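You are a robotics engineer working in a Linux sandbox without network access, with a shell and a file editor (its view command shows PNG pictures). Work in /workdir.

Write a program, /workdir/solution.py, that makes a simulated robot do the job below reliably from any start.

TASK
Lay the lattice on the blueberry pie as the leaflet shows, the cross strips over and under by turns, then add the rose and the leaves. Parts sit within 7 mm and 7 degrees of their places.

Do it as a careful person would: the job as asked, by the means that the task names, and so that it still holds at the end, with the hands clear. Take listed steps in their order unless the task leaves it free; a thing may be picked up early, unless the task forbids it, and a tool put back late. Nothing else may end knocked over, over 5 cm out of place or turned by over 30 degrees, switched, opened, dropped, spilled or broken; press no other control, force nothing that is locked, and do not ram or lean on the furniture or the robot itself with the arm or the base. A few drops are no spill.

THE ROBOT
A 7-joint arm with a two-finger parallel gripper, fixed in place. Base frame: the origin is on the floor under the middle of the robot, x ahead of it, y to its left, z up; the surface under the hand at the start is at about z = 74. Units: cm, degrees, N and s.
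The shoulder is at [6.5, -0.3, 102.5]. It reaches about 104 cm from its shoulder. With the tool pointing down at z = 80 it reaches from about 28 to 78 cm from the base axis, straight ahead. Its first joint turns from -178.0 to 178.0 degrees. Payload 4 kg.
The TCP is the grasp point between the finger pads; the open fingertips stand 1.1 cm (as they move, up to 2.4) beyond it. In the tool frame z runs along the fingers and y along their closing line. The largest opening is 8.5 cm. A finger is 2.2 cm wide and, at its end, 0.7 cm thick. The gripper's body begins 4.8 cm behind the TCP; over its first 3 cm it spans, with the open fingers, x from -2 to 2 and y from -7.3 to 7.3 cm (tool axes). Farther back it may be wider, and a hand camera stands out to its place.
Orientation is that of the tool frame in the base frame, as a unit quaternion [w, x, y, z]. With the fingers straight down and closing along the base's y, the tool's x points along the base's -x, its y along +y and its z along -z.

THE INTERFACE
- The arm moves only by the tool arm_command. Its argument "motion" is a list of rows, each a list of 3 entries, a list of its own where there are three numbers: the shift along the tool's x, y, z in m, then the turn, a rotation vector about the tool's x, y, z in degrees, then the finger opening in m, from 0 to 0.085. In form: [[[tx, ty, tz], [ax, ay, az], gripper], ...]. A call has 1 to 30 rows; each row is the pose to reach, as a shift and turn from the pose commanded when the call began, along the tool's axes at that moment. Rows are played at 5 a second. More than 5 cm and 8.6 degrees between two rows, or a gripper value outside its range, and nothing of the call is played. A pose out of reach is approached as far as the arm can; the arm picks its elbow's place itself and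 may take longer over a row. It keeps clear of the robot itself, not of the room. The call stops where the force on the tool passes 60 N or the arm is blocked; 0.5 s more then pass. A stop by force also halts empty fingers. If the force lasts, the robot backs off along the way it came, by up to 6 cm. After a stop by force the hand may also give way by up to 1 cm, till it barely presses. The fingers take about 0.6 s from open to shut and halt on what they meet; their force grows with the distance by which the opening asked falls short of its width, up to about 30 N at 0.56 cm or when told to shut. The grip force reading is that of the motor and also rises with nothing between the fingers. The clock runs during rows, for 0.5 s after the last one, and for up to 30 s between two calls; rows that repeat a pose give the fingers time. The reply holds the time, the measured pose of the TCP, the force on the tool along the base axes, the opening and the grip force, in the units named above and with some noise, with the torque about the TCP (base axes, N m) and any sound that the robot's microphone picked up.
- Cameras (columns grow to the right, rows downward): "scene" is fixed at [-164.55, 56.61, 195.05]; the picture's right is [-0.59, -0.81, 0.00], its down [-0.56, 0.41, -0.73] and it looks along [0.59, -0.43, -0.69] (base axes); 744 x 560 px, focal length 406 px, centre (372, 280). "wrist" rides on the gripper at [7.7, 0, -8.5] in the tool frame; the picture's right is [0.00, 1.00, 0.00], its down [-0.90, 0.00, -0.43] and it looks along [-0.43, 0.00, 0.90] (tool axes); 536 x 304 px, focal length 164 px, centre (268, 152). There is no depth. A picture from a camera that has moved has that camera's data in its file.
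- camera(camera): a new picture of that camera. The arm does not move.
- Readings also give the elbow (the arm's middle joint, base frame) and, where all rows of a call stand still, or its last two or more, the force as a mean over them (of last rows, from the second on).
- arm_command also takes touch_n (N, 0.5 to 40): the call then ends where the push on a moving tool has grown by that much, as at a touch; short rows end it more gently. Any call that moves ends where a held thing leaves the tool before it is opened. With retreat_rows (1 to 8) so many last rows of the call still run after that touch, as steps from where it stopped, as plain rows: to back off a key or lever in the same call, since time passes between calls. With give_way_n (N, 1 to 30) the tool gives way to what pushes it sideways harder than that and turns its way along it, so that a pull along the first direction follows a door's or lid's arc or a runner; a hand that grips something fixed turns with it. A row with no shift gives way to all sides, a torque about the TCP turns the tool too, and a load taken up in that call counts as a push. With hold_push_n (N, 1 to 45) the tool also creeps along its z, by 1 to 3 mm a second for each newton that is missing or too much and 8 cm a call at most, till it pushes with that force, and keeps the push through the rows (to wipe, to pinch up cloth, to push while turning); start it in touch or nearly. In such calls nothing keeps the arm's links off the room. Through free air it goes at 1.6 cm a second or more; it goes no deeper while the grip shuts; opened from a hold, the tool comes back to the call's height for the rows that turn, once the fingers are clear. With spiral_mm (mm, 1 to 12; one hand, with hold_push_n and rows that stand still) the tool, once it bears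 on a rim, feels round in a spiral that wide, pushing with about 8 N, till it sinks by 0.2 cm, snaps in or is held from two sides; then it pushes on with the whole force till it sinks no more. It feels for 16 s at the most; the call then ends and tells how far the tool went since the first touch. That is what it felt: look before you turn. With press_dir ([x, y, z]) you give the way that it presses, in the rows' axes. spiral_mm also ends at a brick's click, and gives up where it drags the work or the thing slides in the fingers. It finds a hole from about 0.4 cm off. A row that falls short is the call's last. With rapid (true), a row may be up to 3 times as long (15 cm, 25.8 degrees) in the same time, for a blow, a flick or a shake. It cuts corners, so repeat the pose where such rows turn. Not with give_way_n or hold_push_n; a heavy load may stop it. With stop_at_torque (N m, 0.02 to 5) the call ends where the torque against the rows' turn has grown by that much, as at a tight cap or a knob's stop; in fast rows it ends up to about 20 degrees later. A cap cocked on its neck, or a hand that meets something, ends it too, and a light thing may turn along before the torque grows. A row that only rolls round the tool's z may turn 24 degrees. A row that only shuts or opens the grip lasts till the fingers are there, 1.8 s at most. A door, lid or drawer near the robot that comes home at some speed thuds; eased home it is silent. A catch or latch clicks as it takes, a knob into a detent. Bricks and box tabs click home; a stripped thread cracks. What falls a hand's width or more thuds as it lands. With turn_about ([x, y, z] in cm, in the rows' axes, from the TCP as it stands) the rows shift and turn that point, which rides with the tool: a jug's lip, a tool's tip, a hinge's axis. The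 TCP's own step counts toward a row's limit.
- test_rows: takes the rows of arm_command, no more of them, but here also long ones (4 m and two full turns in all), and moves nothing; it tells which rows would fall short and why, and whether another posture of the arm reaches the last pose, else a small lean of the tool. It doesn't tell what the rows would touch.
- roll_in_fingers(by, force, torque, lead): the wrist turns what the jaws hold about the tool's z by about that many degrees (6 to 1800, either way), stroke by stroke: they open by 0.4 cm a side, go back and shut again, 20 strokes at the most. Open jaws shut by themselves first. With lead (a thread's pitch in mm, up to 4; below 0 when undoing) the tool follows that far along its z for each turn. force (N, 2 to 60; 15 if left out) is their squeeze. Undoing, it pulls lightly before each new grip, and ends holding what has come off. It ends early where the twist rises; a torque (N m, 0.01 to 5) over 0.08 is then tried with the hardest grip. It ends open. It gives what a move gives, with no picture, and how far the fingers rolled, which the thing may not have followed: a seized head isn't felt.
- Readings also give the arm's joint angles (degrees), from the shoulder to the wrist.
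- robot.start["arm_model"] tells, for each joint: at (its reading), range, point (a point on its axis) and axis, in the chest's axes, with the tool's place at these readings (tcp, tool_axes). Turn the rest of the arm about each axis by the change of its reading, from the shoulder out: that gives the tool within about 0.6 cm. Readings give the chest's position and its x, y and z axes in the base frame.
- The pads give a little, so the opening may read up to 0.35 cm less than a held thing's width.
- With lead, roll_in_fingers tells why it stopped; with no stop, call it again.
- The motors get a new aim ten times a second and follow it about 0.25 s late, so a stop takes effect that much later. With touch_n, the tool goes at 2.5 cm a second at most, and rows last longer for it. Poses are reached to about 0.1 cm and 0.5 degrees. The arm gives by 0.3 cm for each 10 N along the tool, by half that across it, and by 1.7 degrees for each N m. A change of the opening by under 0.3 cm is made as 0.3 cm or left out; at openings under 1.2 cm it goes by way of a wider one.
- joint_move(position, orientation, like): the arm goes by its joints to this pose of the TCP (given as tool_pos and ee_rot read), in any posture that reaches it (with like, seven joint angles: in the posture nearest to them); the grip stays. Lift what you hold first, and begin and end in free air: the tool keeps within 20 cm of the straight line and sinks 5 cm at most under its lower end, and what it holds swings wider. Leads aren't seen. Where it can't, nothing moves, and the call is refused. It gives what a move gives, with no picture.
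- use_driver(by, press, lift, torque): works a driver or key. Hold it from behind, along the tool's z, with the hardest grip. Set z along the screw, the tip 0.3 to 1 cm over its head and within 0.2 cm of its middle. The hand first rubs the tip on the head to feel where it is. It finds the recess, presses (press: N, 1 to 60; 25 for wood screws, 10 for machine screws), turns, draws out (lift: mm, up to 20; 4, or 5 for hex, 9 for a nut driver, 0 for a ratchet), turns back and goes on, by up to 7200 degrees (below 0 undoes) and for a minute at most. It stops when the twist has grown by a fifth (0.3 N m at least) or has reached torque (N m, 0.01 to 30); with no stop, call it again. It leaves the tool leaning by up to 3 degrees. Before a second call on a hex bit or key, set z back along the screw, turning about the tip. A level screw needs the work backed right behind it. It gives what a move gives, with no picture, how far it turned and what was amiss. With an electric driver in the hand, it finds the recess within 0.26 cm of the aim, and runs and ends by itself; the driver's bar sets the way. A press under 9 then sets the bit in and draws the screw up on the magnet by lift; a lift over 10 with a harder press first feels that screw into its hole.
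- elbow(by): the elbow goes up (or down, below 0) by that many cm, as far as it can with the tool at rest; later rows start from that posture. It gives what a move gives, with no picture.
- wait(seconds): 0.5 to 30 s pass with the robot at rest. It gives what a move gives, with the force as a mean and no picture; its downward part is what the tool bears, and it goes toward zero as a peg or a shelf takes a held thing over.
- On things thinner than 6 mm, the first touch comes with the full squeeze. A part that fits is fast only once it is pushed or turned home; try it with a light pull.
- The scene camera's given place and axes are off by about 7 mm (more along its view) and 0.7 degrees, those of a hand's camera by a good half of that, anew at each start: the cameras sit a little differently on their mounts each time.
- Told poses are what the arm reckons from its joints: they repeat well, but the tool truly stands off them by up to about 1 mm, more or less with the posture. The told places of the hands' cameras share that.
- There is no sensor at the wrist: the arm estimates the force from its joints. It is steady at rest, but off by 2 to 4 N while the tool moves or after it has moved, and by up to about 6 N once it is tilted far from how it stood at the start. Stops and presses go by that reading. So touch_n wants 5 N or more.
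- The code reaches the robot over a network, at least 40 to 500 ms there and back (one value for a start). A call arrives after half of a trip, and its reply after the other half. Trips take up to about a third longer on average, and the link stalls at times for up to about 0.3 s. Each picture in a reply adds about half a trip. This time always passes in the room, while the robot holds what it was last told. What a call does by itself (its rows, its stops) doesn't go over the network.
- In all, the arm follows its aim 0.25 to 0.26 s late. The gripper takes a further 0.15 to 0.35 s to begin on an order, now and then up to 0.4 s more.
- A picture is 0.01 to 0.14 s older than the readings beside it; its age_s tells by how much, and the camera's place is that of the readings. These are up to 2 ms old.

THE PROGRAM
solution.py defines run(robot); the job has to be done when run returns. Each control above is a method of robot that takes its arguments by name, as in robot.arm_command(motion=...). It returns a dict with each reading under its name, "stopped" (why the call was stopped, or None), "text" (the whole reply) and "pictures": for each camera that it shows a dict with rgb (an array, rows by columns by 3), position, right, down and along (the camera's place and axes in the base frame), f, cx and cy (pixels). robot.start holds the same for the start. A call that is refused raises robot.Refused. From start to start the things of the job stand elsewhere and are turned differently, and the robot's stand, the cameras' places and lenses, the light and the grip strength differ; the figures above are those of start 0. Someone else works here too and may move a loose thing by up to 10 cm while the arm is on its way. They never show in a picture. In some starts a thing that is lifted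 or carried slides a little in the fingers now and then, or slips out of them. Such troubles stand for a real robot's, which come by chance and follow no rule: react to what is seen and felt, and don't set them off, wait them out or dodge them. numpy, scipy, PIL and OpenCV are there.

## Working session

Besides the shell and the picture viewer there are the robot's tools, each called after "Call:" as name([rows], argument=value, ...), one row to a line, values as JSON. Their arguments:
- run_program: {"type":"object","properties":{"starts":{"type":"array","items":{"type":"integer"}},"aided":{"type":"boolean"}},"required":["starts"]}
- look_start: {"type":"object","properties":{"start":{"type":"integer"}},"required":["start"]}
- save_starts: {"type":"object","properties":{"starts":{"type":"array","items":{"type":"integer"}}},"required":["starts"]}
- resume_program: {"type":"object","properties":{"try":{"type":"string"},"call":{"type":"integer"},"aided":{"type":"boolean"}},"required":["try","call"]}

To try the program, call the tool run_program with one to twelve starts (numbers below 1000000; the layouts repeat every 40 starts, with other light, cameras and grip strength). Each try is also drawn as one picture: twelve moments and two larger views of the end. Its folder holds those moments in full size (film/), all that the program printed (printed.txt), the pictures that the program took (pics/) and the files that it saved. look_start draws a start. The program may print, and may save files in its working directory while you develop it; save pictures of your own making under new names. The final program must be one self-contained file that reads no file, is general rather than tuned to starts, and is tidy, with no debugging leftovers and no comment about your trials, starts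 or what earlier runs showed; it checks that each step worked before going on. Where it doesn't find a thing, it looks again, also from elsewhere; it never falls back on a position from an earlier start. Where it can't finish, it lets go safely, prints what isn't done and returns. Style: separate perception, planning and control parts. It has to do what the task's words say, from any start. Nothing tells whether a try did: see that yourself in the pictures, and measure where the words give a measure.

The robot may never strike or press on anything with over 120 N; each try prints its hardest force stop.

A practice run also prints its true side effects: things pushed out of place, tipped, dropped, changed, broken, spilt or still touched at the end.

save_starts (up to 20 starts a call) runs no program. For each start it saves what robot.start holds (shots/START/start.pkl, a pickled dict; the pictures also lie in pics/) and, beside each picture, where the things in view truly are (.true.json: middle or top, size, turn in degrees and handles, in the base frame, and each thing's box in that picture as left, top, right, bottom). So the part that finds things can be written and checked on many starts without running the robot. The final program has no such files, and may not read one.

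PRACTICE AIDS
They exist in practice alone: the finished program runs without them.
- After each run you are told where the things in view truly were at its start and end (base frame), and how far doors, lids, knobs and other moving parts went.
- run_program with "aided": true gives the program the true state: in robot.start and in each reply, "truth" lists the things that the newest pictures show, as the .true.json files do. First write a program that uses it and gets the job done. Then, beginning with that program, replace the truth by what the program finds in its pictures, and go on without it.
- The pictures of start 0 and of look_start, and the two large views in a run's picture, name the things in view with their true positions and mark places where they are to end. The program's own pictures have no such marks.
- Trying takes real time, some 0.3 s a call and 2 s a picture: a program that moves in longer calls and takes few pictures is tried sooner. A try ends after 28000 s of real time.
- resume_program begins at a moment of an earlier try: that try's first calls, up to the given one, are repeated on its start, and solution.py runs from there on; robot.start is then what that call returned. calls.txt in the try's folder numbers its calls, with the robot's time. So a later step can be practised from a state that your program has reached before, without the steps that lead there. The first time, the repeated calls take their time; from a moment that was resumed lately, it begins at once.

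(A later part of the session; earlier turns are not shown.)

```bash
cd /workdir && ls runs/ runs/007_start0 && cat src/a_head.py src/c_plan.py src/d_ctl.py
```

```text
runs/:
002_start5
003_start5
004_start5
005_start5
006_start1
007_start0
007_start2
007_start3
007_start4
007_start6
007_start7
007_start8
007_start9

runs/007_start0:
calls.txt
film
film.png
log.pkl
log.txt
pics
printed.txt
solution.py
"""Lay a lattice, a rose and six leaves on the blueberry pie, as its leaflet shows.

Lengths are in cm and angles in degrees, in the robot's base frame unless noted. The pose of a
thing is [x, y, z, yaw, pitch, roll], taken at the middle of its top face, x along its length.
"""
from dataclasses import dataclass, field

import cv2
import numpy as np
from scipy.ndimage import gaussian_filter1d
from scipy.spatial.transform import Rotation

# ======================================================================================
# Geometry of the workplace, the things and the hand
# ======================================================================================

TABLE_Z = 74.0
RAIL_Z = TABLE_Z + 1.0        # the racks' rails, on which strips and leaves wait
CRUST_Z = TABLE_Z + 4.8
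HANDLE_Z = TABLE_Z + 4.04
CRUST_RADIUS = 12.76
FILLING_RADIUS = 10.9
SHOULDER = np.array([6.0, 0.0, 102.5])
UP = np.array([0.0, 0.0, 1.0])


def wrap(angle, period=360.0):
    return (angle + period / 2) % period - period / 2


def direction(angle):
    return np.array([np.cos(np.radians(angle)), np.sin(np.radians(angle)), 0.0])


def azimuth(point):
    return np.degrees(np.arctan2(point[1] - SHOULDER[1], point[0] - SHOULDER[0]))


def axes_of(pose):
    return Rotation.from_euler("ZYX", pose[3:], degrees=True).as_matrix()


def pose_of(position, axes):
    return np.r_[position, Rotation.from_matrix(axes).as_euler("ZYX", degrees=True)]


def flat_pose(x, y, z, yaw):
    return np.array([x, y, z, yaw, 0.0, 0.0])


def to_world(pose, points):
    return np.asarray(points) @ axes_of(pose).T + pose[:3]


def to_local(pose, points):
    return (np.asarray(points) - pose[:3]) @ axes_of(pose)


def fingertip_reach(opening):
    """How far the fingertips stand beyond the TCP; they swing on an arc as the jaws shut."""
    return np.interp(opening, [0.0, 1.0, 2.2, 3.6, 5.0, 6.5, 8.5], [2.4, 2.42, 2.39, 2.29, 2.09, 1.76, 1.1])


@dataclass(frozen=True, eq=False)
class Rim:
    """A run of edge points on a thing's top face, with their outward normals."""
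    points: np.ndarray
    normals: np.ndarray
    colour: str               # the colour channel that falls across this edge
    wall: float               # height of the side face under it
    wall_shows: bool = False  # whether that face has the top's colour in this channel


def make_rim(xy, normals, colour, wall, z=0.0, wall_shows=False):
    xy, normals = np.asarray(xy, float), np.broadcast_to(np.asarray(normals, float), np.shape(xy))
    return Rim(np.c_[xy, np.full(len(xy), z)], np.c_[normals, np.zeros(len(xy))], colour, wall, wall_shows)


def straight_rim(a, b, colour, wall, z=0.0, spacing=0.27):
    """Edge from a to b, going counter-clockwise round the thing."""
    a, b = np.array(a, float), np.array(b, float)
    length = np.linalg.norm(b - a)
    return make_rim(np.linspace(a, b, int(length / spacing) + 1), np.array([b[1] - a[1], a[0] - b[0]]) / length,
                    colour, wall, z)


def arc_rim(centre, radius, angles, colour, wall, z=0.0, wall_shows=False):
    normals = direction_grid(angles)
    return make_rim(np.array(centre) + radius * normals, normals, colour, wall, z, wall_shows)


def direction_grid(angles):
    return np.stack([np.cos(np.radians(angles)), np.sin(np.radians(angles))], axis=-1)


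@dataclass(frozen=True, eq=False)
class Kind:
    name: str
    length: float
    width: float
    height: float
    colour: str
    rims: tuple
    contour: np.ndarray

    @property
    def is_strip(self):
        return self.length > 10

    @property
    def is_round(self):
        return self.length == self.width


def strip_kind(name, length):
    x, y = length / 2, 1.1
    rims = (straight_rim((0.3 - x, -y), (x - 0.3, -y), "dough", 0.5),
            straight_rim((x - 0.3, y), (0.3 - x, y), "dough", 0.5),
            straight_rim((x, -0.75), (x, 0.75), "dough", 0.5, spacing=0.16),
            straight_rim((-x, 0.75), (-x, -0.75), "dough", 0.5, spacing=0.16))
    return Kind(name, length, 2.2, 0.5, "dough", rims, np.array([[x, y, 0], [-x, y, 0], [-x, -y, 0], [x, -y, 0]]))


def leaf_kind():
    radius = (2.1 ** 2 + 1.2 ** 2) / 2.4
    sweep = np.linspace(-55, 55, 28)
    rims = tuple(arc_rim((0, side * (1.2 - radius)), radius, side * 90 + sweep, "glaze", 0.5, wall_shows=True)
                 for side in (1, -1))
    return Kind("leaf", 4.2, 2.4, 0.5, "glaze", rims, np.vstack([rim.points for rim in rims]))


def rose_kind():
    rim = arc_rim((0, 0), 1.42, np.arange(0, 360, 8), "glaze", 1.1, z=-0.3, wall_shows=True)
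    return Kind("rose", 2.9, 2.9, 1.4, "glaze", (rim,), rim.points)


def pie_kind():
    """The crimped edge of the crust, then the three edges of each handle; x runs through the handles."""
    angles = np.arange(0, 360, 1.43)
    crimp = np.radians(36 * angles)
    radius, slope = CRUST_RADIUS - 0.15 * np.cos(crimp), np.degrees(np.arctan(0.36 * np.sin(crimp)))
    rims = [make_rim(radius[:, None] * direction_grid(angles), direction_grid(angles - slope), "dough", 0.1, -0.27)]
    for s in (1, -1):
        for a, b, spacing in (((13.5, -3.52), (14.8, -3.07), 0.1), ((14.8, 3.07), (13.5, 3.52), 0.1),
                              ((15.72, -1.8), (15.72, 1.8), 0.25)):
            rims.append(straight_rim(s * np.array(a), s * np.array(b), "teal", 0.2, HANDLE_Z - CRUST_Z, spacing))
    return Kind("pie", 31.6, 26.2, 4.8, "dough", tuple(rims), rims[0].points[::8])


LONG, SHORT = strip_kind("long strip", 23.5), strip_kind("short strip", 17.5)
LEAF, ROSE, PIE = leaf_kind(), rose_kind(), pie_kind()


# ======================================================================================
# Planning
# ======================================================================================

@dataclass(frozen=True, eq=False)
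class Place:
    """Where a part belongs, in the pie's axes; layer counts the strips that lie under it."""
    name: str
    kind: Kind
    x: float
    y: float
    yaw: float
    layer: int

    def pose(self, pie):
        middle = to_world(pie, [self.x, self.y, 0.5 * self.layer + self.kind.height])
        return flat_pose(*middle, pie[3] + self.yaw)


def leaflet_places():
    """The leaflet's steps 2 to 6: the cross strips lie over three strips and under the two between them."""
    pitch = 4.4
    places = [Place("bottom strip", SHORT if i else LONG, i * pitch, 0, 90, 0) for i in (0, -2, 2)]
    places += [Place("cross strip", SHORT if abs(i) == 2 else LONG, 0, i * pitch, 0, 1) for i in (0, -1, 1, -2, 2)]
    places += [Place("top strip", LONG, i * pitch, 0, 90, 2) for i in (-1, 1)]
    places += [Place("rose", ROSE, 0, 0, 0, 2)]
    places += [Place("leaf", LEAF, i * pitch, j * pitch, np.degrees(np.arctan2(j, i)), 3)
               for j in (0, -1.5, 1.5) for i in (-1, 1)]
    return places


@dataclass(frozen=True, eq=False)
class Hand:
    """A pose of the tool: the camera looks toward heading, and tilt swings the fingers that way."""
    position: np.ndarray
    heading: float
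    tilt: float = 0.0

    @property
    def axes(self):
        return Rotation.from_euler("ZY", [self.heading, 180 - self.tilt], degrees=True).as_matrix()

    @property
    def twist(self):
        """Turn of the wrist from the middle of its range, where the camera looks back at the robot."""
        return wrap(self.heading - azimuth(self.position) - 180)

    @property
    def stretch(self):
        """Distance from the shoulder to the wrist."""
        return np.linalg.norm(self.position - 31.0 * self.axes[:, 2] - SHOULDER)

    def in_reach(self):
        return 26.0 < self.stretch < 72.0 and abs(self.twist) < 140

    def shifted(self, by):
        return Hand(self.position + by, self.heading, self.tilt)

    def at_height(self, z):
        return self.shifted((z - self.position[2]) * UP)

    def pose_in_hand(self, pose):
        return pose_of((pose[:3] - self.position) @ self.axes, self.axes.T @ axes_of(pose))

    def pose_in_world(self, pose):
        return pose_of(self.axes @ pose[:3] + self.position, self.axes @ axes_of(pose))


def facing(pose, heading):
    """The same thing, described so that its x points within a quarter turn of that heading."""
    if abs(wrap(pose[3] - heading)) <= 90:
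        return pose
    return pose_of(pose[:3], axes_of(pose) * [-1, -1, 1])


TIP_CLEARANCE = 0.08   # the fingertips stay this far above a part's underside, off whatever bears it
HOVER = 8.5            # height over the grasp from which the camera sees the whole part
GRIP_OFFSET = {LONG: 1.6}  # gripping this far toward the camera brings a long strip's end into view


def grasp_options(kind, pose):
    """Ways to pinch a part across its width, as (cost, hand); far parts need a leaning hand."""
    skews = (0,) if kind.is_strip else (0, -8, 8, -15, 15)
    yaws = azimuth(pose) + np.arange(0, 360, 15) if kind.is_round else (pose[3], pose[3] + 180)
    for yaw in yaws:
        part = flat_pose(*pose[:3], yaw) if kind.is_round else facing(pose, yaw)
        for skew in (0,) if kind.is_round else skews:
            for lean in range(0, -46, -3):
                slant, depth = np.radians(-lean), kind.height - TIP_CLEARANCE
                touch = 0.75 * min(depth, 1.0)
                corner = (min(touch / max(np.tan(slant), 1e-6), 2.2 * np.cos(slant)) - touch * np.tan(slant)) / 2
                hand = Hand(np.zeros(3), part[3] + skew, lean - part[4])
                low_corner = to_world(part, [corner - GRIP_OFFSET.get(kind, 0.0), 0, -min(depth, 1.1)])
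                hand = hand.shifted(low_corner - hand.axes @ [-1.1, 0, fingertip_reach(kind.width)])
                if hand.in_reach() and hand.shifted(HOVER * UP).in_reach():
                    yield -lean + 1.2 * abs(skew) + 0.05 * abs(hand.twist), hand
                    break


def laying_hand(kind, held, target):
    """The hand that brings a part, held at that pose in the tool's axes, onto its target; or None."""
    length = axes_of(held)[:, 0]
    tilt = np.degrees(np.arctan2(-length[2], -length[0]))
    askew = Hand(np.zeros(3), 0, -tilt).pose_in_world(held)[3]
    yaws = azimuth(target) + np.arange(0, 360, 15) if kind.is_round else (target[3], target[3] + 180)
    hands = [Hand(np.zeros(3), yaw - askew, -tilt) for yaw in yaws]
    hands = [hand.shifted(target[:3] - hand.axes @ held[:3]) for hand in hands]
    hands = [hand for hand in hands if hand.in_reach() and hand.shifted(HOVER * UP).in_reach()]
    return min(hands, key=lambda hand: abs(hand.twist), default=None)


def plan_grasp(kind, pose, target):
    """The easiest grasp from which the part can also be laid on its target, or None."""
    for _, hand in sorted(grasp_options(kind, pose), key=lambda option: option[0]):
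        if laying_hand(kind, held_pose(kind, pose, hand), target) is not None:
            return hand
    return None


def held_pose(kind, pose, hand):
    """Pose of a part in the tool's axes once that hand has taken it."""
    return hand.pose_in_hand(flat_pose(*pose[:3], hand.heading) if kind.is_round else facing(pose, hand.heading))


def viewpoint(point, heading, height, tilt=0.0):
    """A hand at that height from which the point is in view, drawn in till it is within reach."""
    hand = Hand(np.array([point[0], point[1], height]), heading, tilt)
    inward = -direction(azimuth(point))
    for _ in range(40):
        if hand.stretch >= 70:
            hand = hand.shifted(inward)
        elif np.linalg.norm((hand.position - SHOULDER)[:2]) < 28:
            hand = hand.shifted(-inward)
    return hand


# ======================================================================================
# Control
# ======================================================================================

class Trouble(Exception):
    """The job cannot go on."""


class Arm:
    """Moves the hand through absolute poses and takes pictures."""

    def __init__(self, robot):
        self.robot, self.camera, self.opening = robot, Camera(), 8.5
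        self._read(robot.start, trust=1.0)

    def _read(self, reply, trust):
        """Take in a reply. Rows count from the commanded pose, which is kept in step with the readings."""
        w, x, y, z = reply["ee_rot"]
        position, rotation = np.array(reply["tool_pos"], float), Rotation.from_quat([x, y, z, w])
        if trust == 1.0:
            self._aim, self._turn = position, rotation
        else:
            self._aim = self._aim + trust * (position - self._aim)
            self._turn = Rotation.from_rotvec(trust * (rotation * self._turn.inv()).as_rotvec()) * self._turn
        self.axes = rotation.as_matrix()
        self.hand = Hand(position, np.degrees(np.arctan2(-self.axes[0, 1], self.axes[1, 1])),
                         np.degrees(np.arctan2(-self.axes[2, 0], -self.axes[2, 2])))
        self.width, self.squeeze = reply["gripper_width"], reply["grasp_force"]

    def unwind(self, hand):
        """Go to a pose in free air with the elbow up and the wrist in the middle of its range."""
        x, y, z, w = Rotation.from_matrix(hand.axes).as_quat()
        self._read(self.robot.joint_move(position=hand.position.tolist(), orientation=[w, x, y, z],
                                         like=[azimuth(hand.position), 25, 0, 90, 0, 65, hand.twist]), trust=1.0)

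    def move(self, *goals, opening=None, step=4.0, **options):
        """Pass through the goals in straight lines; tells whether the last one was reached."""
        self.opening = self.opening if opening is None else opening
        path, here = [], self.hand
        for goal in goals:
            turn = goal.twist - here.twist + wrap(azimuth(goal.position) - azimuth(here.position))
            shift, lean = goal.position - here.position, goal.tilt - here.tilt
            count = int(max(np.linalg.norm(shift) / step, np.hypot(turn, lean) / 7.5)) + 1
            path += [Hand(here.position + k * shift, here.heading + k * turn, here.tilt + k * lean)
                     for k in np.arange(1, count + 1) / count]
            here = goal
        path.append(path[-1])
        for first in range(0, len(path), 22):
            if not self._play(path[first:first + 22], options):
                return False
        return np.linalg.norm(self.hand.position - here.position) < 0.5

    def _play(self, path, options):
        back = self._turn.inv()
        rows = [[(back.apply(hand.position - self._aim) / 100).tolist(),
                 (back * Rotation.from_matrix(hand.axes)).as_rotvec(degrees=True).tolist(),
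                 self.opening / 100] for hand in path]
        reply = self.robot.arm_command(motion=rows, **options)
        self._aim, self._turn = path[-1].position, Rotation.from_matrix(path[-1].axes)
        self._read(reply, trust=1.0 if reply["stopped"] else 0.3)
        return not reply["stopped"]

    def travel(self, goal, height, opening=None):
        """Go to the goal, keeping the TCP at that height or above while it moves sideways."""
        up = [self.hand.at_height(height)] if self.hand.position[2] < height - 0.3 else []
        over = [goal.at_height(height)] if goal.position[2] < height - 0.3 else []
        return self.move(*up, *over, goal, opening=opening)

    def lower(self, goal):
        """Come down onto the goal slowly, stopping at a touch."""
        gap = self.hand.position[2] - goal.position[2]
        near = goal.shifted(1.5 * UP)
        if (gap > 3 or np.linalg.norm((self.hand.position - goal.position)[:2]) > 0.3) and not self.move(near, step=3.0):
            return False
        return self.move(goal, step=0.5, touch_n=7)

    def grip(self, opening):
        self.opening = opening
        self._read(self.robot.arm_command(motion=[[[0, 0, 0], [0, 0, 0], opening / 100]]), trust=0.0)

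    def holds(self):
        return self.width > self.opening + 0.08 or self.squeeze > 1.2

    def view_of(self, picture):
        return View(picture, self.camera, self.hand.position, self.axes, self.width)

    def look(self):
        return self.view_of(self.robot.camera(camera="wrist")["pictures"]["wrist"])
```

```bash
cd /workdir && cat src/b_perc.py
```

```text
# ======================================================================================
# Perception
# ======================================================================================

@dataclass
class Camera:
    """What is learnt about the wrist camera: the error of its mount and its colour cast."""
    mount: np.ndarray = field(default_factory=lambda: np.zeros(6))  # shift and turn, in its own axes
    gains: np.ndarray = field(default_factory=lambda: np.ones(3))


class View:
    """One wrist picture, with the pose of the hand that took it."""

    def __init__(self, picture, camera, tool_position, tool_axes, opening):
        self.camera, self.tool_position, self.tool_axes, self.opening = camera, tool_position, tool_axes, opening
        self.rgb = np.asarray(picture["rgb"], np.float32)
        self.told_position = np.array(picture["position"], float)
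        self.told_axes = np.array([picture["right"], picture["down"], picture["along"]], float).T
        self.focal, self.centre = picture["f"], np.array([picture["cx"], picture["cy"]]) - 0.5
        self.refresh()

    def refresh(self):
        """Work out the colour channels and the hand's mask with what is now known of the camera."""
        r, g, b = np.moveaxis(self.rgb * self.camera.gains.astype(np.float32), -1, 0)
        self.channels = {"dough": r - 0.8 * b, "glaze": 200 * (r - b) / (r + b + 30),
                         "teal": (g + b) / 2 - r, "light": (r + g + b) / 3}
        self.clear = self._clear_of_hand()

    def frame(self, mount=None):
        mount = self.camera.mount if mount is None else mount
        return (self.told_position + self.told_axes @ mount[:3],
                self.told_axes @ Rotation.from_rotvec(mount[3:], degrees=True).as_matrix())

    def project(self, points, mount=None):
        position, axes = self.frame(mount)
        local = (points - position) @ axes
        return self.centre + self.focal * local[..., :2] / np.maximum(local[..., 2:], 0.5)

    def sample(self, image, pixels):
        flat = np.clip(pixels, -9, 9999).astype(np.float32).reshape(len(pixels), -1, 2)
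        return cv2.remap(image, flat, None, cv2.INTER_LINEAR).reshape(pixels.shape[:-1])

    def _clear_of_hand(self):
        tip, half = fingertip_reach(self.opening), self.opening / 2
        clear = np.zeros(self.rgb.shape[:2], np.uint8)
        clear[2:-2, 2:-2] = 1
        boxes = [(1.15, half + 0.05, half + 1.05, tip - 1.5, tip + 0.1),
                 (1.3, half + 0.05, half + 1.6, tip - 4.6, tip - 1.2),
                 (1.7, half + 0.05, half + 2.4, tip - 6.0, tip - 3.7),
                 (1.2, half + 0.05, half + 3.9, tip - 6.5, tip - 3.9),
                 (2.0, max(half - 0.5, 0.9), 7.5, -6.5, tip - 5.7),
                 (2.0, 0.0, 3.0, -7.0, -5.0)]
        for x, y0, y1, z0, z1 in boxes:
            for side in (1, -1):
                corners = np.array([[a, side * b, c] for a in (-x, x) for b in (y0, y1) for c in (z0, z1)])
                pixels = self.project(corners @ self.tool_axes.T + self.tool_position)
                cv2.fillConvexPoly(clear, cv2.convexHull(np.round(pixels).astype(np.int32)), 0)
        return clear.astype(np.float32)


class Plan:
    """A square patch of a level plane, onto which pictures are laid flat."""

    def __init__(self, centre, z, half_size, cell):
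        self.cell = cell
        steps = np.arange(-int(half_size / cell), int(half_size / cell) + 1) * cell
        x, y = np.meshgrid(centre[0] + steps, centre[1] + steps)
        self.points = np.stack([x, y, np.full_like(x, z)], axis=-1)

    def lay(self, view, image):
        """The image on this plane, and where it is seen."""
        pixels = view.project(self.points)
        return view.sample(image, pixels), view.sample(view.clear, pixels) > 0.99


@dataclass
class Edges:
    """Where a view shows the edge points of a thing."""
    view: View
    points: np.ndarray   # in the thing's axes
    pixels: np.ndarray
    normals: np.ndarray  # in the picture
    scale: np.ndarray    # pixels per cm across the edge
    rim: np.ndarray
    in_sight: np.ndarray  # per rim, how many points could be looked for

    def misfit(self, pose, mount=None):
        """Distance in cm of each edge from where that pose would put it."""
        offsets = self.view.project(to_world(pose, self.points), mount) - self.pixels
        return np.sum(offsets * self.normals, axis=1) / self.scale

    @property
    def noise(self):
        return np.hypot(0.06, 0.4 / self.scale)


LEAST_STEP = {"dough": 14.0, "glaze": 20.0, "teal": 14.0}


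def trace_edges(view, kind, pose, reach):
    """Search across each rim, up to reach either way, for the fall of its colour."""
    eye, axes = to_local(pose, view.frame()[0]), axes_of(pose)
    steps = np.arange(-int(reach * 32) - 8, int(reach * 32) + 9) * 0.5
    found, in_sight = [], []
    for index, rim in enumerate(kind.rims):
        points, sight = rim.points.copy(), eye - rim.points
        wall = np.sum(sight * rim.normals, axis=1) / np.abs(sight[:, 2]) * rim.wall
        if rim.wall_shows:
            points[wall > 0, 2] -= rim.wall
        world, outward = to_world(pose, points), rim.normals @ axes.T
        pixels = view.project(world)
        tangents = view.project(world + 0.05 * np.cross(axes[:, 2], outward)) - pixels
        tangents /= np.linalg.norm(tangents, axis=1, keepdims=True) + 1e-9
        normals = tangents[:, ::-1] * [1, -1]
        scale = np.sum((view.project(world + 0.05 * outward) - pixels) * normals, axis=1) / 0.05
        normals, scale = normals * np.sign(scale)[:, None], np.maximum(np.abs(scale), 1e-3)
        line = pixels[:, None] + steps[:, None] * normals[:, None]
        profile = sum(view.sample(view.channels[rim.colour], line + k * tangents[:, None]) for k in (-1, 0, 1)) / 3
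        fall = -gaussian_filter1d(profile, 2.0, axis=1, order=1, mode="nearest") * 6
        clear = gaussian_filter1d(view.sample(view.clear, line), 1.2, axis=1, mode="nearest") > 0.98
        usable = clear[:, len(steps) // 2] & (scale > 1.5) & (rim.wall_shows | (wall * scale < 1.0))
        span = np.maximum(reach * scale, 1.5)[:, None]
        peak = (fall > np.roll(fall, 1, axis=1)) & (fall >= np.roll(fall, -1, axis=1))
        merit = fall * (peak & clear & (np.abs(steps) <= span)) * (1 - 0.4 * (steps / span) ** 2)
        best, rows = np.clip(np.argmax(merit, axis=1), 1, len(steps) - 2), np.arange(len(points))
        before, top, after = (fall[rows, best + k] for k in (-1, 0, 1))
        offset = steps[best] + 0.25 * (before - after) / np.minimum(before - 2 * top + after, -1e-6)
        keep = usable & (merit[rows, best] > 0) & (top > LEAST_STEP[rim.colour])
        found.append([column[keep] for column in
                      (points, pixels + offset[:, None] * normals, normals, scale, np.full(len(points), index))])
        in_sight.append(usable.sum())
    return Edges(view, *(np.concatenate(column) for column in zip(*found)), np.array(in_sight))


def solve(residuals, start, spread, prior=None, softness=2.0, rounds=6):
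    """Robust least squares; each unknown is held to its prior within its spread (0: fixed)."""
    values, prior = np.array(start, float), np.array(start if prior is None else prior, float)
    free = np.flatnonzero(spread)
    stiffness = 1 / np.asarray(spread, float)[free] ** 2
    for _ in range(rounds):
        now = residuals(values)
        slopes = np.stack([(residuals(values + 1e-3 * np.eye(len(values))[i]) - now) / 1e-3 for i in free], axis=1)
        weighted = slopes.T / (1 + (now / softness) ** 2) ** 2
        normal = weighted @ slopes + np.diag(stiffness)
        values[free] -= np.linalg.solve(normal, weighted @ now + stiffness * (values - prior)[free])
    doubt = np.zeros(len(values))
    doubt[free] = np.sqrt(np.diag(np.linalg.inv(normal)))
    return values, doubt


@dataclass
class Fit:
    kind: Kind
    pose: np.ndarray
    doubt: np.ndarray     # standard deviation of each entry of the pose
    agreeing: np.ndarray  # per rim, the edge points that bear the pose out
    in_sight: np.ndarray

    def support(self, rims=slice(None)):
        return self.agreeing[rims].sum() / max(self.in_sight[rims].sum(), 5)


def level_spread(kind, shift=3.0, turn=15.0):
    return np.array([shift, shift, 0, 0 if kind.is_round else turn, 0, 0])


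def fit_pose(views, kind, guess, spread, reaches=(0.9, 0.5, 0.3)):
    """Bring the outline of a thing onto its edges in the views, beginning at a guess."""
    pose = guess
    for reach in reaches:
        edges = [trace_edges(view, kind, pose, reach) for view in views]
        pose, doubt = solve(lambda p: np.concatenate([e.misfit(p) / e.noise for e in edges]),
                            pose, spread, guess, softness=1.5 + 7 * reach)
    agreeing = sum(np.bincount(e.rim[np.abs(e.misfit(pose)) < 2.2 * e.noise], minlength=len(kind.rims))
                   for e in edges)
    return Fit(kind, pose, doubt, agreeing, sum(e.in_sight for e in edges))


def calibrate(camera, views, things):
    """Find the error of the camera's mount that makes the views of the (kind, pose) things agree."""
    values = np.concatenate([camera.mount] + [pose for _, pose in things])
    spread = np.concatenate([[0.5, 0.5, 0.8, 0.5, 0.5, 0.5]] + [level_spread(kind) for kind, _ in things])
    prior = np.r_[np.zeros(6), values[6:]]
    for reach in (1.0, 0.7, 0.45, 0.3):
        edges = [(6 + 6 * i, trace_edges(view, kind, values[6 + 6 * i:12 + 6 * i], reach))
                 for i, (kind, _) in enumerate(things) for view in views]
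        edges = [(i, e) for i, e in edges if len(e.rim)]
        values, _ = solve(lambda v: np.concatenate([e.misfit(v[i:i + 6], v[:6]) / e.noise for i, e in edges]),
                          values, spread, prior, softness=1.5 + 7 * reach, rounds=3)
        camera.mount = values[:6]
        for view in views:
            view.refresh()
    return list(values[6:].reshape(-1, 6))


def balance_colours(camera, view):
    """Set the gains so that the grey counter, most of the picture's mid tones, comes out neutral."""
    pixels = view.rgb[view.clear > 0]
    light = pixels.mean(axis=1)
    grey = pixels[(np.ptp(pixels, axis=1) < 0.2 * light) & (light > np.percentile(light, 45)) & (light < 235)]
    if len(grey) > 500:
        tint = np.median(grey / grey.mean(axis=1, keepdims=True), axis=0)
        camera.gains = np.clip(135 / np.median(grey), 0.75, 1.5) / tint
    view.refresh()


def masked_mean(image, seen, kernel):
    """Mean of the seen cells under the kernel at each place, and the share of it that is seen."""
    kernel = kernel.astype(np.float32) / kernel.sum()
    share = cv2.filter2D(seen.astype(np.float32), -1, kernel, borderType=cv2.BORDER_CONSTANT)
    total = cv2.filter2D(np.float32(image * seen), -1, kernel, borderType=cv2.BORDER_CONSTANT)
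    return total / np.maximum(share, 1e-3), share


def spot_pie(view):
    """Rough pose of the pie: a ring of dough round a dark filling, its yaw from the teal handles."""
    plan = Plan(view.tool_position, CRUST_Z, 60, 0.4)
    dough, seen = plan.lay(view, np.clip(view.channels["dough"], 0, 70))
    radius = np.hypot(*np.mgrid[-40:41, -40:41]) * plan.cell
    crust, crust_seen = masked_mean(dough, seen, (radius > FILLING_RADIUS) & (radius < CRUST_RADIUS))
    around, _ = masked_mean(dough, seen, (radius > CRUST_RADIUS + 0.3) & (radius < CRUST_RADIUS + 2))
    filling, _ = masked_mean(dough, seen, radius < FILLING_RADIUS - 0.5)
    score = (crust - 0.65 * around - 0.35 * filling) * np.minimum(crust_seen / 0.5, 1)
    best = np.unravel_index(np.argmax(score), score.shape)
    if score[best] < 20:
        return None
    centre = plan.points[best]
    angles = np.arange(360)
    ring = np.linspace(13.7, 15.2, 6)[:, None, None] * direction_grid(angles) + centre[:2]
    pixels = view.project(np.dstack([ring, np.full(ring.shape[:2], HANDLE_Z)]))
    teal = np.clip(view.sample(view.channels["teal"], pixels) - 8, 0, 25) * view.sample(view.clear, pixels)
    teal = gaussian_filter1d(teal.mean(axis=0).reshape(2, 180).sum(axis=0), 8, mode="wrap")
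    return flat_pose(*centre, float(np.argmax(teal)))


def likeness(view, colour):
    """For each pixel, from 0 to 1, how much it looks like pale dough or like glazed pastry."""
    warmth = cv2.GaussianBlur(view.channels["glaze"], (0, 0), 0.7)
    glazed = np.clip((warmth - 33) / 12, 0, 1)
    if colour == "glaze":
        return glazed
    return np.clip((view.channels["dough"] - 30) / 14, 0, 1) * np.clip((warmth - 1) / 6, 0, 1) * (1 - glazed)


def stencils(kind, yaw, cell):
    """Masks of a thing's face and of the margins beside it and beyond its ends."""
    size = int((kind.length / 2 + 2.0) / cell)
    grid = np.stack(np.mgrid[-size:size + 1, -size:size + 1][::-1], axis=-1) * cell
    along, across = grid @ direction_grid(yaw), grid @ direction_grid(yaw + 90)
    if kind.is_strip:
        beyond, beside = np.abs(along) - kind.length / 2, np.abs(across) - kind.width / 2
        end = (beyond > 0.3) & (beyond < 1.8) & (beside < -0.3)
        return ((beyond < 0) & (beside < -0.1),
                [(beyond < 0) & (beside > 0.4) & (beside < 1.2), end & (along > 0), end & (along < 0)], [0.5, 0.25, 0.25])
    radius = np.hypot(along / kind.length, across / kind.width) * 2
    return radius < 0.92, [(radius > 1.05) & (radius < 1.6)], [1.2]


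def spot_parts(view, kinds, z, centre, radius, hidden=None, least=0.55):
    """Rough (kind, pose) of things of like colour whose tops lie near height z, the likeliest first.

    Pixels in the hidden mask count neither for a thing nor against it."""
    plan = Plan(centre, z, radius + kinds[0].length / 2 + 2, 0.3 if kinds[0].is_strip else 0.2)
    image, seen = plan.lay(view, likeness(view, kinds[0].colour))
    if hidden is not None:
        seen &= plan.lay(view, hidden)[0] < 0.1
    shapes = [(kind, yaw) for kind in kinds
              for yaw in np.arange(0, 180, 3 if kind.is_strip else 180 if kind.is_round else 15)]
    best, which = np.zeros(image.shape, np.float32), np.zeros(image.shape, int)
    for number, (kind, yaw) in enumerate(shapes):
        face, margins, weights = stencils(kind, yaw, plan.cell)
        score, share = masked_mean(image, seen, face)
        score = score - sum(w * masked_mean(image, seen, m)[0] for m, w in zip(margins, weights))
        score *= np.minimum(share / (0.75 if hidden is None else 0.25), 1) * (0.9 + 0.1 * share)
        which[score > best] = number
        best = np.maximum(best, score)
    best[np.linalg.norm(plan.points[..., :2] - centre[:2], axis=-1) > radius] = 0
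    found = []
    while best.max() > least and len(found) < 20:
        index = np.unravel_index(np.argmax(best), best.shape)
        kind, yaw = shapes[which[index]]
        found.append((kind, flat_pose(*plan.points[index], yaw)))
        local = np.abs(to_local(found[-1][1], plan.points))
        best[(local[..., 0] < kind.length * 0.7) & (local[..., 1] < kind.width)] = 0
    return found
```

```bash
cd /workdir && cat src/e_job.py src/z_dev.py mk.sh; cat util.py t2.py
```

```text
SQ={LONG:1.65,SHORT:1.65,LEAF:1.85,ROSE:2.4}
def run(robot):
    arm=Arm(robot); cam=arm.camera
    v=arm.view_of(robot.start['pictures']['wrist']); balance_colours(cam,v)
    pie=spot_pie(v); pie[3]=azimuth(pie)+90+wrap(pie[3]-azimuth(pie)-90,180)
    L=pie[3]-90
    arm.unwind(viewpoint(pie[:3]-2*direction(L),L+180,103)); V=[arm.look()]
    balance_colours(cam,V[0])
    for h,z,t in ((L+90,90,-12),(L+180,88,0),(L+270,90,-12)):
        arm.move(viewpoint(pie,h,z,t)); V.append(arm.look())
    p=spot_pie(V[0]); pie=facing(p,pie[3])
    parts=[(k,q) for k,q in spot_parts(V[0],(LONG,SHORT),75.5,pie,52) if np.linalg.norm((q-pie)[:2])>16]
    fits=[fit_pose([V[0]],k,q,level_spread(k)) for k,q in parts]
    print([(f.kind.name,round(f.support(),2)) for f in fits])
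    things=[(PIE,pie)]+[(f.kind,f.pose) for f in fits if f.support()>.4]
    poses=calibrate(cam,V,things); pie=poses[0]; print('mount',cam.mount.round(2),'pie',pie.round(2))
    parts=[[k,q] for (k,_),q in zip(things[1:],poses[1:])]
    for k,q in spot_parts(V[0],(LEAF,),75.3,pie,52):
        l=to_local(pie,q[:3]); print('blob',l.round(1))
        if abs(l[0])>15 and abs(l[0])<47 and -20<l[1]<0: parts.append([LEAF,q+[0,0,.2,0,0,0]])
        elif abs(l[0])<18 and l[1]>10: parts.append([ROSE,q+[0,0,.1,0,0,0]])
    for place in leaflet_places():
        k=place.kind; target=place.pose(pie)
        c=[p for p in parts if p[0] is k]
        if not c: print('no',k.name); continue
        part=min(c,key=lambda p:np.linalg.norm((p[1]-target)[:2])) if k is not LEAF else max(c,key=lambda p:np.linalg.norm((p[1]-SHOULDER.tolist()[:1]*6)[:2]*[1,1]+[0,6]))
        parts=[p for p in parts if p is not part]; pose=part[1]
        for _ in range(3):
            g=plan_grasp(k,pose,target)
            arm.travel(g.shifted(HOVER*UP),86,opening=k.width+1.6); v=arm.look()
            f=fit_pose([v],k,pose,level_spread(k)); note('hover',k,f)
            if f.support()>.6: pose=f.pose; break
            c=spot_parts(v,(k,),pose[2],pose,12); print('   respot',c)
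            if c: pose=c[0][1]
        g=plan_grasp(k,pose,target); print('==',place.name,k.name,'tilt',round(g.tilt),'twist',round(g.twist),'stretch',round(g.stretch,1))
        ok=arm.lower(g); arm.grip(SQ[k]); print('   grip',ok,(arm.hand.position-g.position).round(2),arm.opening,arm.width,arm.squeeze)
        held=held_pose(k,pose,arm.hand); h=laying_hand(k,held,target)
        arm.move(arm.hand.at_height(h.position[2]+2.5)); v=arm.look(); note('lift',k,None,arm.hand.pose_in_world(held))
        arm.move(h.shifted(2.5*UP-2.5*direction(h.heading)*k.is_strip)); v=arm.look(); note('over',k,None,arm.hand.pose_in_world(held))
        print('   hold',arm.width,arm.squeeze)
        f=fit_pose([v],PIE,pie,level_spread(PIE,turn=1)); print('   pie',(f.pose-pie)[[0,1,3]].round(2),round(f.support([0]),2),f.in_sight[0])
        ok=arm.lower(h.shifted(0.1*UP)); arm.grip(k.width+0.9)
        arm.move(arm.hand.shifted(3*UP),viewpoint(pie,h.heading,92,-5)); v=arm.look()
        f=fit_pose([v],k,target,level_spread(k)); note('after',k,f,target)
        f=fit_pose([v],PIE,pie,level_spread(PIE)); print('   pie',ok,(f.pose-pie)[[0,1,3]].round(2),round(f.support([0]),2))
        if f.support([0])<.5:
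            p=spot_pie(v); pie=fit_pose([v],PIE,facing(p,pie[3]),level_spread(PIE)).pose; print('PIE MOVED',pie)


# ---- practice harness ----
import pickle, time, traceback
_LOG = dict(truth=None, views=[], events=[])
def note(tag, kind, fit=None, expect=None):
    pose = fit.pose if fit is not None else expect
    s = f'   {tag} #{len(_LOG["views"])-1} {kind.name}'
    if fit is not None:
        s += f' fit {fit.pose.round(2).tolist()} sup {fit.agreeing.tolist()}/{fit.in_sight.tolist()}'
    T = [t for t in _LOG['truth'] or [] if kind.name.split()[0] in t['name'] and 'leaflet' not in t['name']]
    if T:
        t = min(T, key=lambda t: np.linalg.norm(np.array(t['centre']) - pose[:3]))
        c = np.array(t['centre']) + [0, 0, kind.height / 2]
        c[2] = sum(t['foot_top_z']) / 2 + kind.height / 2
        for nm, p in (('fit', fit.pose if fit is not None else None), ('exp', expect)):
            if p is not None:
                s += f' | true-{nm} {to_local(p, c).round(2).tolist()} {0 if kind.is_round else wrap(t["yaw"] - p[3], 180):.1f}'
        s += f' tilt {t["tilt"]}'
    print(s)
    _LOG['events'].append((tag, len(_LOG['views']) - 1, kind.name, None if fit is None else fit.pose, expect))
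class _Spy:
    def __init__(s, r): s.r = r; s.start = r.start; s.Refused = r.Refused; s.n = 0
    def __getattr__(s, name):
        def call(**kw):
            r = getattr(s.r, name)(**kw); s.n += 1
            if 'truth' in r: _LOG['truth'] = r['truth']
            if r.get('stopped'): print('   STOP call', s.n, r['stopped'][:150], r.get('tool_pos'), r.get('joint angles'))
            extra = [k for k in r if 'sound' in k or 'heard' in k]
            if extra: print('   SOUND', [r[k] for k in extra])
            if 'joint angles' in r: _LOG.setdefault('joints', []).append(r['joint angles']); _LOG['t'] = r['time_s']
            _LOG['n'] = s.n
            return r
        return call
_view_of = Arm.view_of
def _spy_view(self, picture):
    v = _view_of(self, picture)
    _LOG['views'].append(dict(picture=picture, pos=v.tool_position, axes=v.tool_axes, opening=v.opening, truth=_LOG['truth'], call=_LOG.get('n', 0)))
    _LOG['camera'] = self.camera
    return v
Arm.view_of = _spy_view
_run = run
def run(robot):
    t0 = time.process_time()
    import contextlib
    with open('log.txt', 'w') as f, contextlib.redirect_stdout(f):
        try:
            _run(_Spy(robot))
        except Exception:
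            print(traceback.format_exc())
    J = np.array(_LOG.get('joints', [[0] * 7]))
    print('joints', J.min(0), J.max(0), 'time', _LOG.get('t'), 'cpu', round(time.process_time() - t0), 'pics', len(_LOG['views']))
    cam = _LOG.pop('camera'); _LOG['mount'], _LOG['gains'] = cam.mount, cam.gains
    pickle.dump(_LOG, open('log.pkl', 'wb'))
cat src/a_head.py src/b_perc.py src/c_plan.py src/d_ctl.py > perc.py
cat perc.py src/e_job.py src/z_dev.py > solution.py
import pickle,json,cv2,numpy as np
def start(i): return pickle.load(open(f'shots/{i}/start.pkl','rb'))
def ray(p,u,v):
    d=np.array(p['along'])+np.array(p['right'])*(u-p['cx'])/p['f']+np.array(p['down'])*(v-p['cy'])/p['f']
    return np.array(p['position']),d
def hit(p,u,v,z):
    o,d=ray(p,u,v); return o+d*(z-o[2])/d[2]
def proj(p,X):
    d=np.asarray(X,float)-p['position']
    z=d@p['along']
    return np.stack([p['cx']+p['f']*(d@p['right'])/z,p['cy']+p['f']*(d@p['down'])/z],-1)
def tri(rays):
    A=np.zeros((3,3));b=np.zeros(3)
    for o,d in rays:
        d=d/np.linalg.norm(d);M=np.eye(3)-np.outer(d,d);A+=M;b+=M@o
    return np.linalg.solve(A,b)
def load(path):
    p=json.load(open(path.replace('.png','.json')))
    p={k:np.array(v) if isinstance(v,list) else v for k,v in p.items()}
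    p['rgb']=cv2.imread(path)[...,::-1].copy()
    return p
def warp(p,O,ex,ey,w,h,res,interp=cv2.INTER_CUBIC):
    u,v=np.meshgrid(np.arange(int(w/res))*res,np.arange(int(h/res))*res)
    X=np.asarray(O,float)+u[...,None]*np.asarray(ex,float)+v[...,None]*np.asarray(ey,float)
    q=proj(p,X).astype(np.float32)-0.5
    return cv2.remap(p['rgb'],q[...,0],q[...,1],interp)
def save(n,rgb): cv2.imwrite(n,np.ascontiguousarray(rgb[...,::-1]) if rgb.ndim==3 else rgb)
import time,sys
from util import *
from perc import *
def sview(i,cam):
    s=start(i);q=s['ee_rot']
    return View(s['pictures']['wrist'],cam,np.array(s['tool_pos']),Rotation.from_quat([*q[1:],q[0]]).as_matrix(),s['gripper_width'])
def draw(v,items,k=1):
    im=np.clip(v.rgb*v.camera.gains,0,255); im[v.clear==0]=im[v.clear==0]*0.6+[60,0,0]
    im=cv2.resize(im.astype(np.uint8),None,fx=k,fy=k,interpolation=cv2.INTER_CUBIC)
    for kind,pose in items:
        col={'pie':(0,255,0),'long strip':(255,0,0),'short strip':(0,0,255),'leaf':(255,0,255),'rose':(0,255,255)}[kind.name]
        for r in kind.rims:
            cv2.polylines(im,[np.int32(np.clip((v.project(to_world(pose,r.points))+.5)*k-.5,-2000,4000)*16)],False,col,1,cv2.LINE_AA,4)
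    return im
if __name__=='__main__':
  T=[]
  for i in range(20):
    cam=Camera(); v=sview(i,cam); balance_colours(cam,v); t=time.time()
    p=spot_pie(v); items=[]
    if p is not None:
        f=fit_pose([v],PIE,p,level_spread(PIE)); items.append((PIE,f.pose))
        for k in (LONG,SHORT,LEAF,ROSE):
            items+=[(k,q) for q in spot_parts(v,k,75.4,p,50)]
        print(i,cam.gains.round(2),p[:4].round(1),f.pose[:4].round(1),round(f.support([0]),2),round(f.support(slice(1,7)),2),[sum(k is K for k,_ in items) for K in (LONG,SHORT,LEAF,ROSE)],round(time.time()-t,1))
    else: print(i,'none')
    T.append(draw(v,items))
  save('v/a.png',np.vstack([np.hstack([T[k] for k in r]) for r in ((0,3,8),(10,15,17))]))
```

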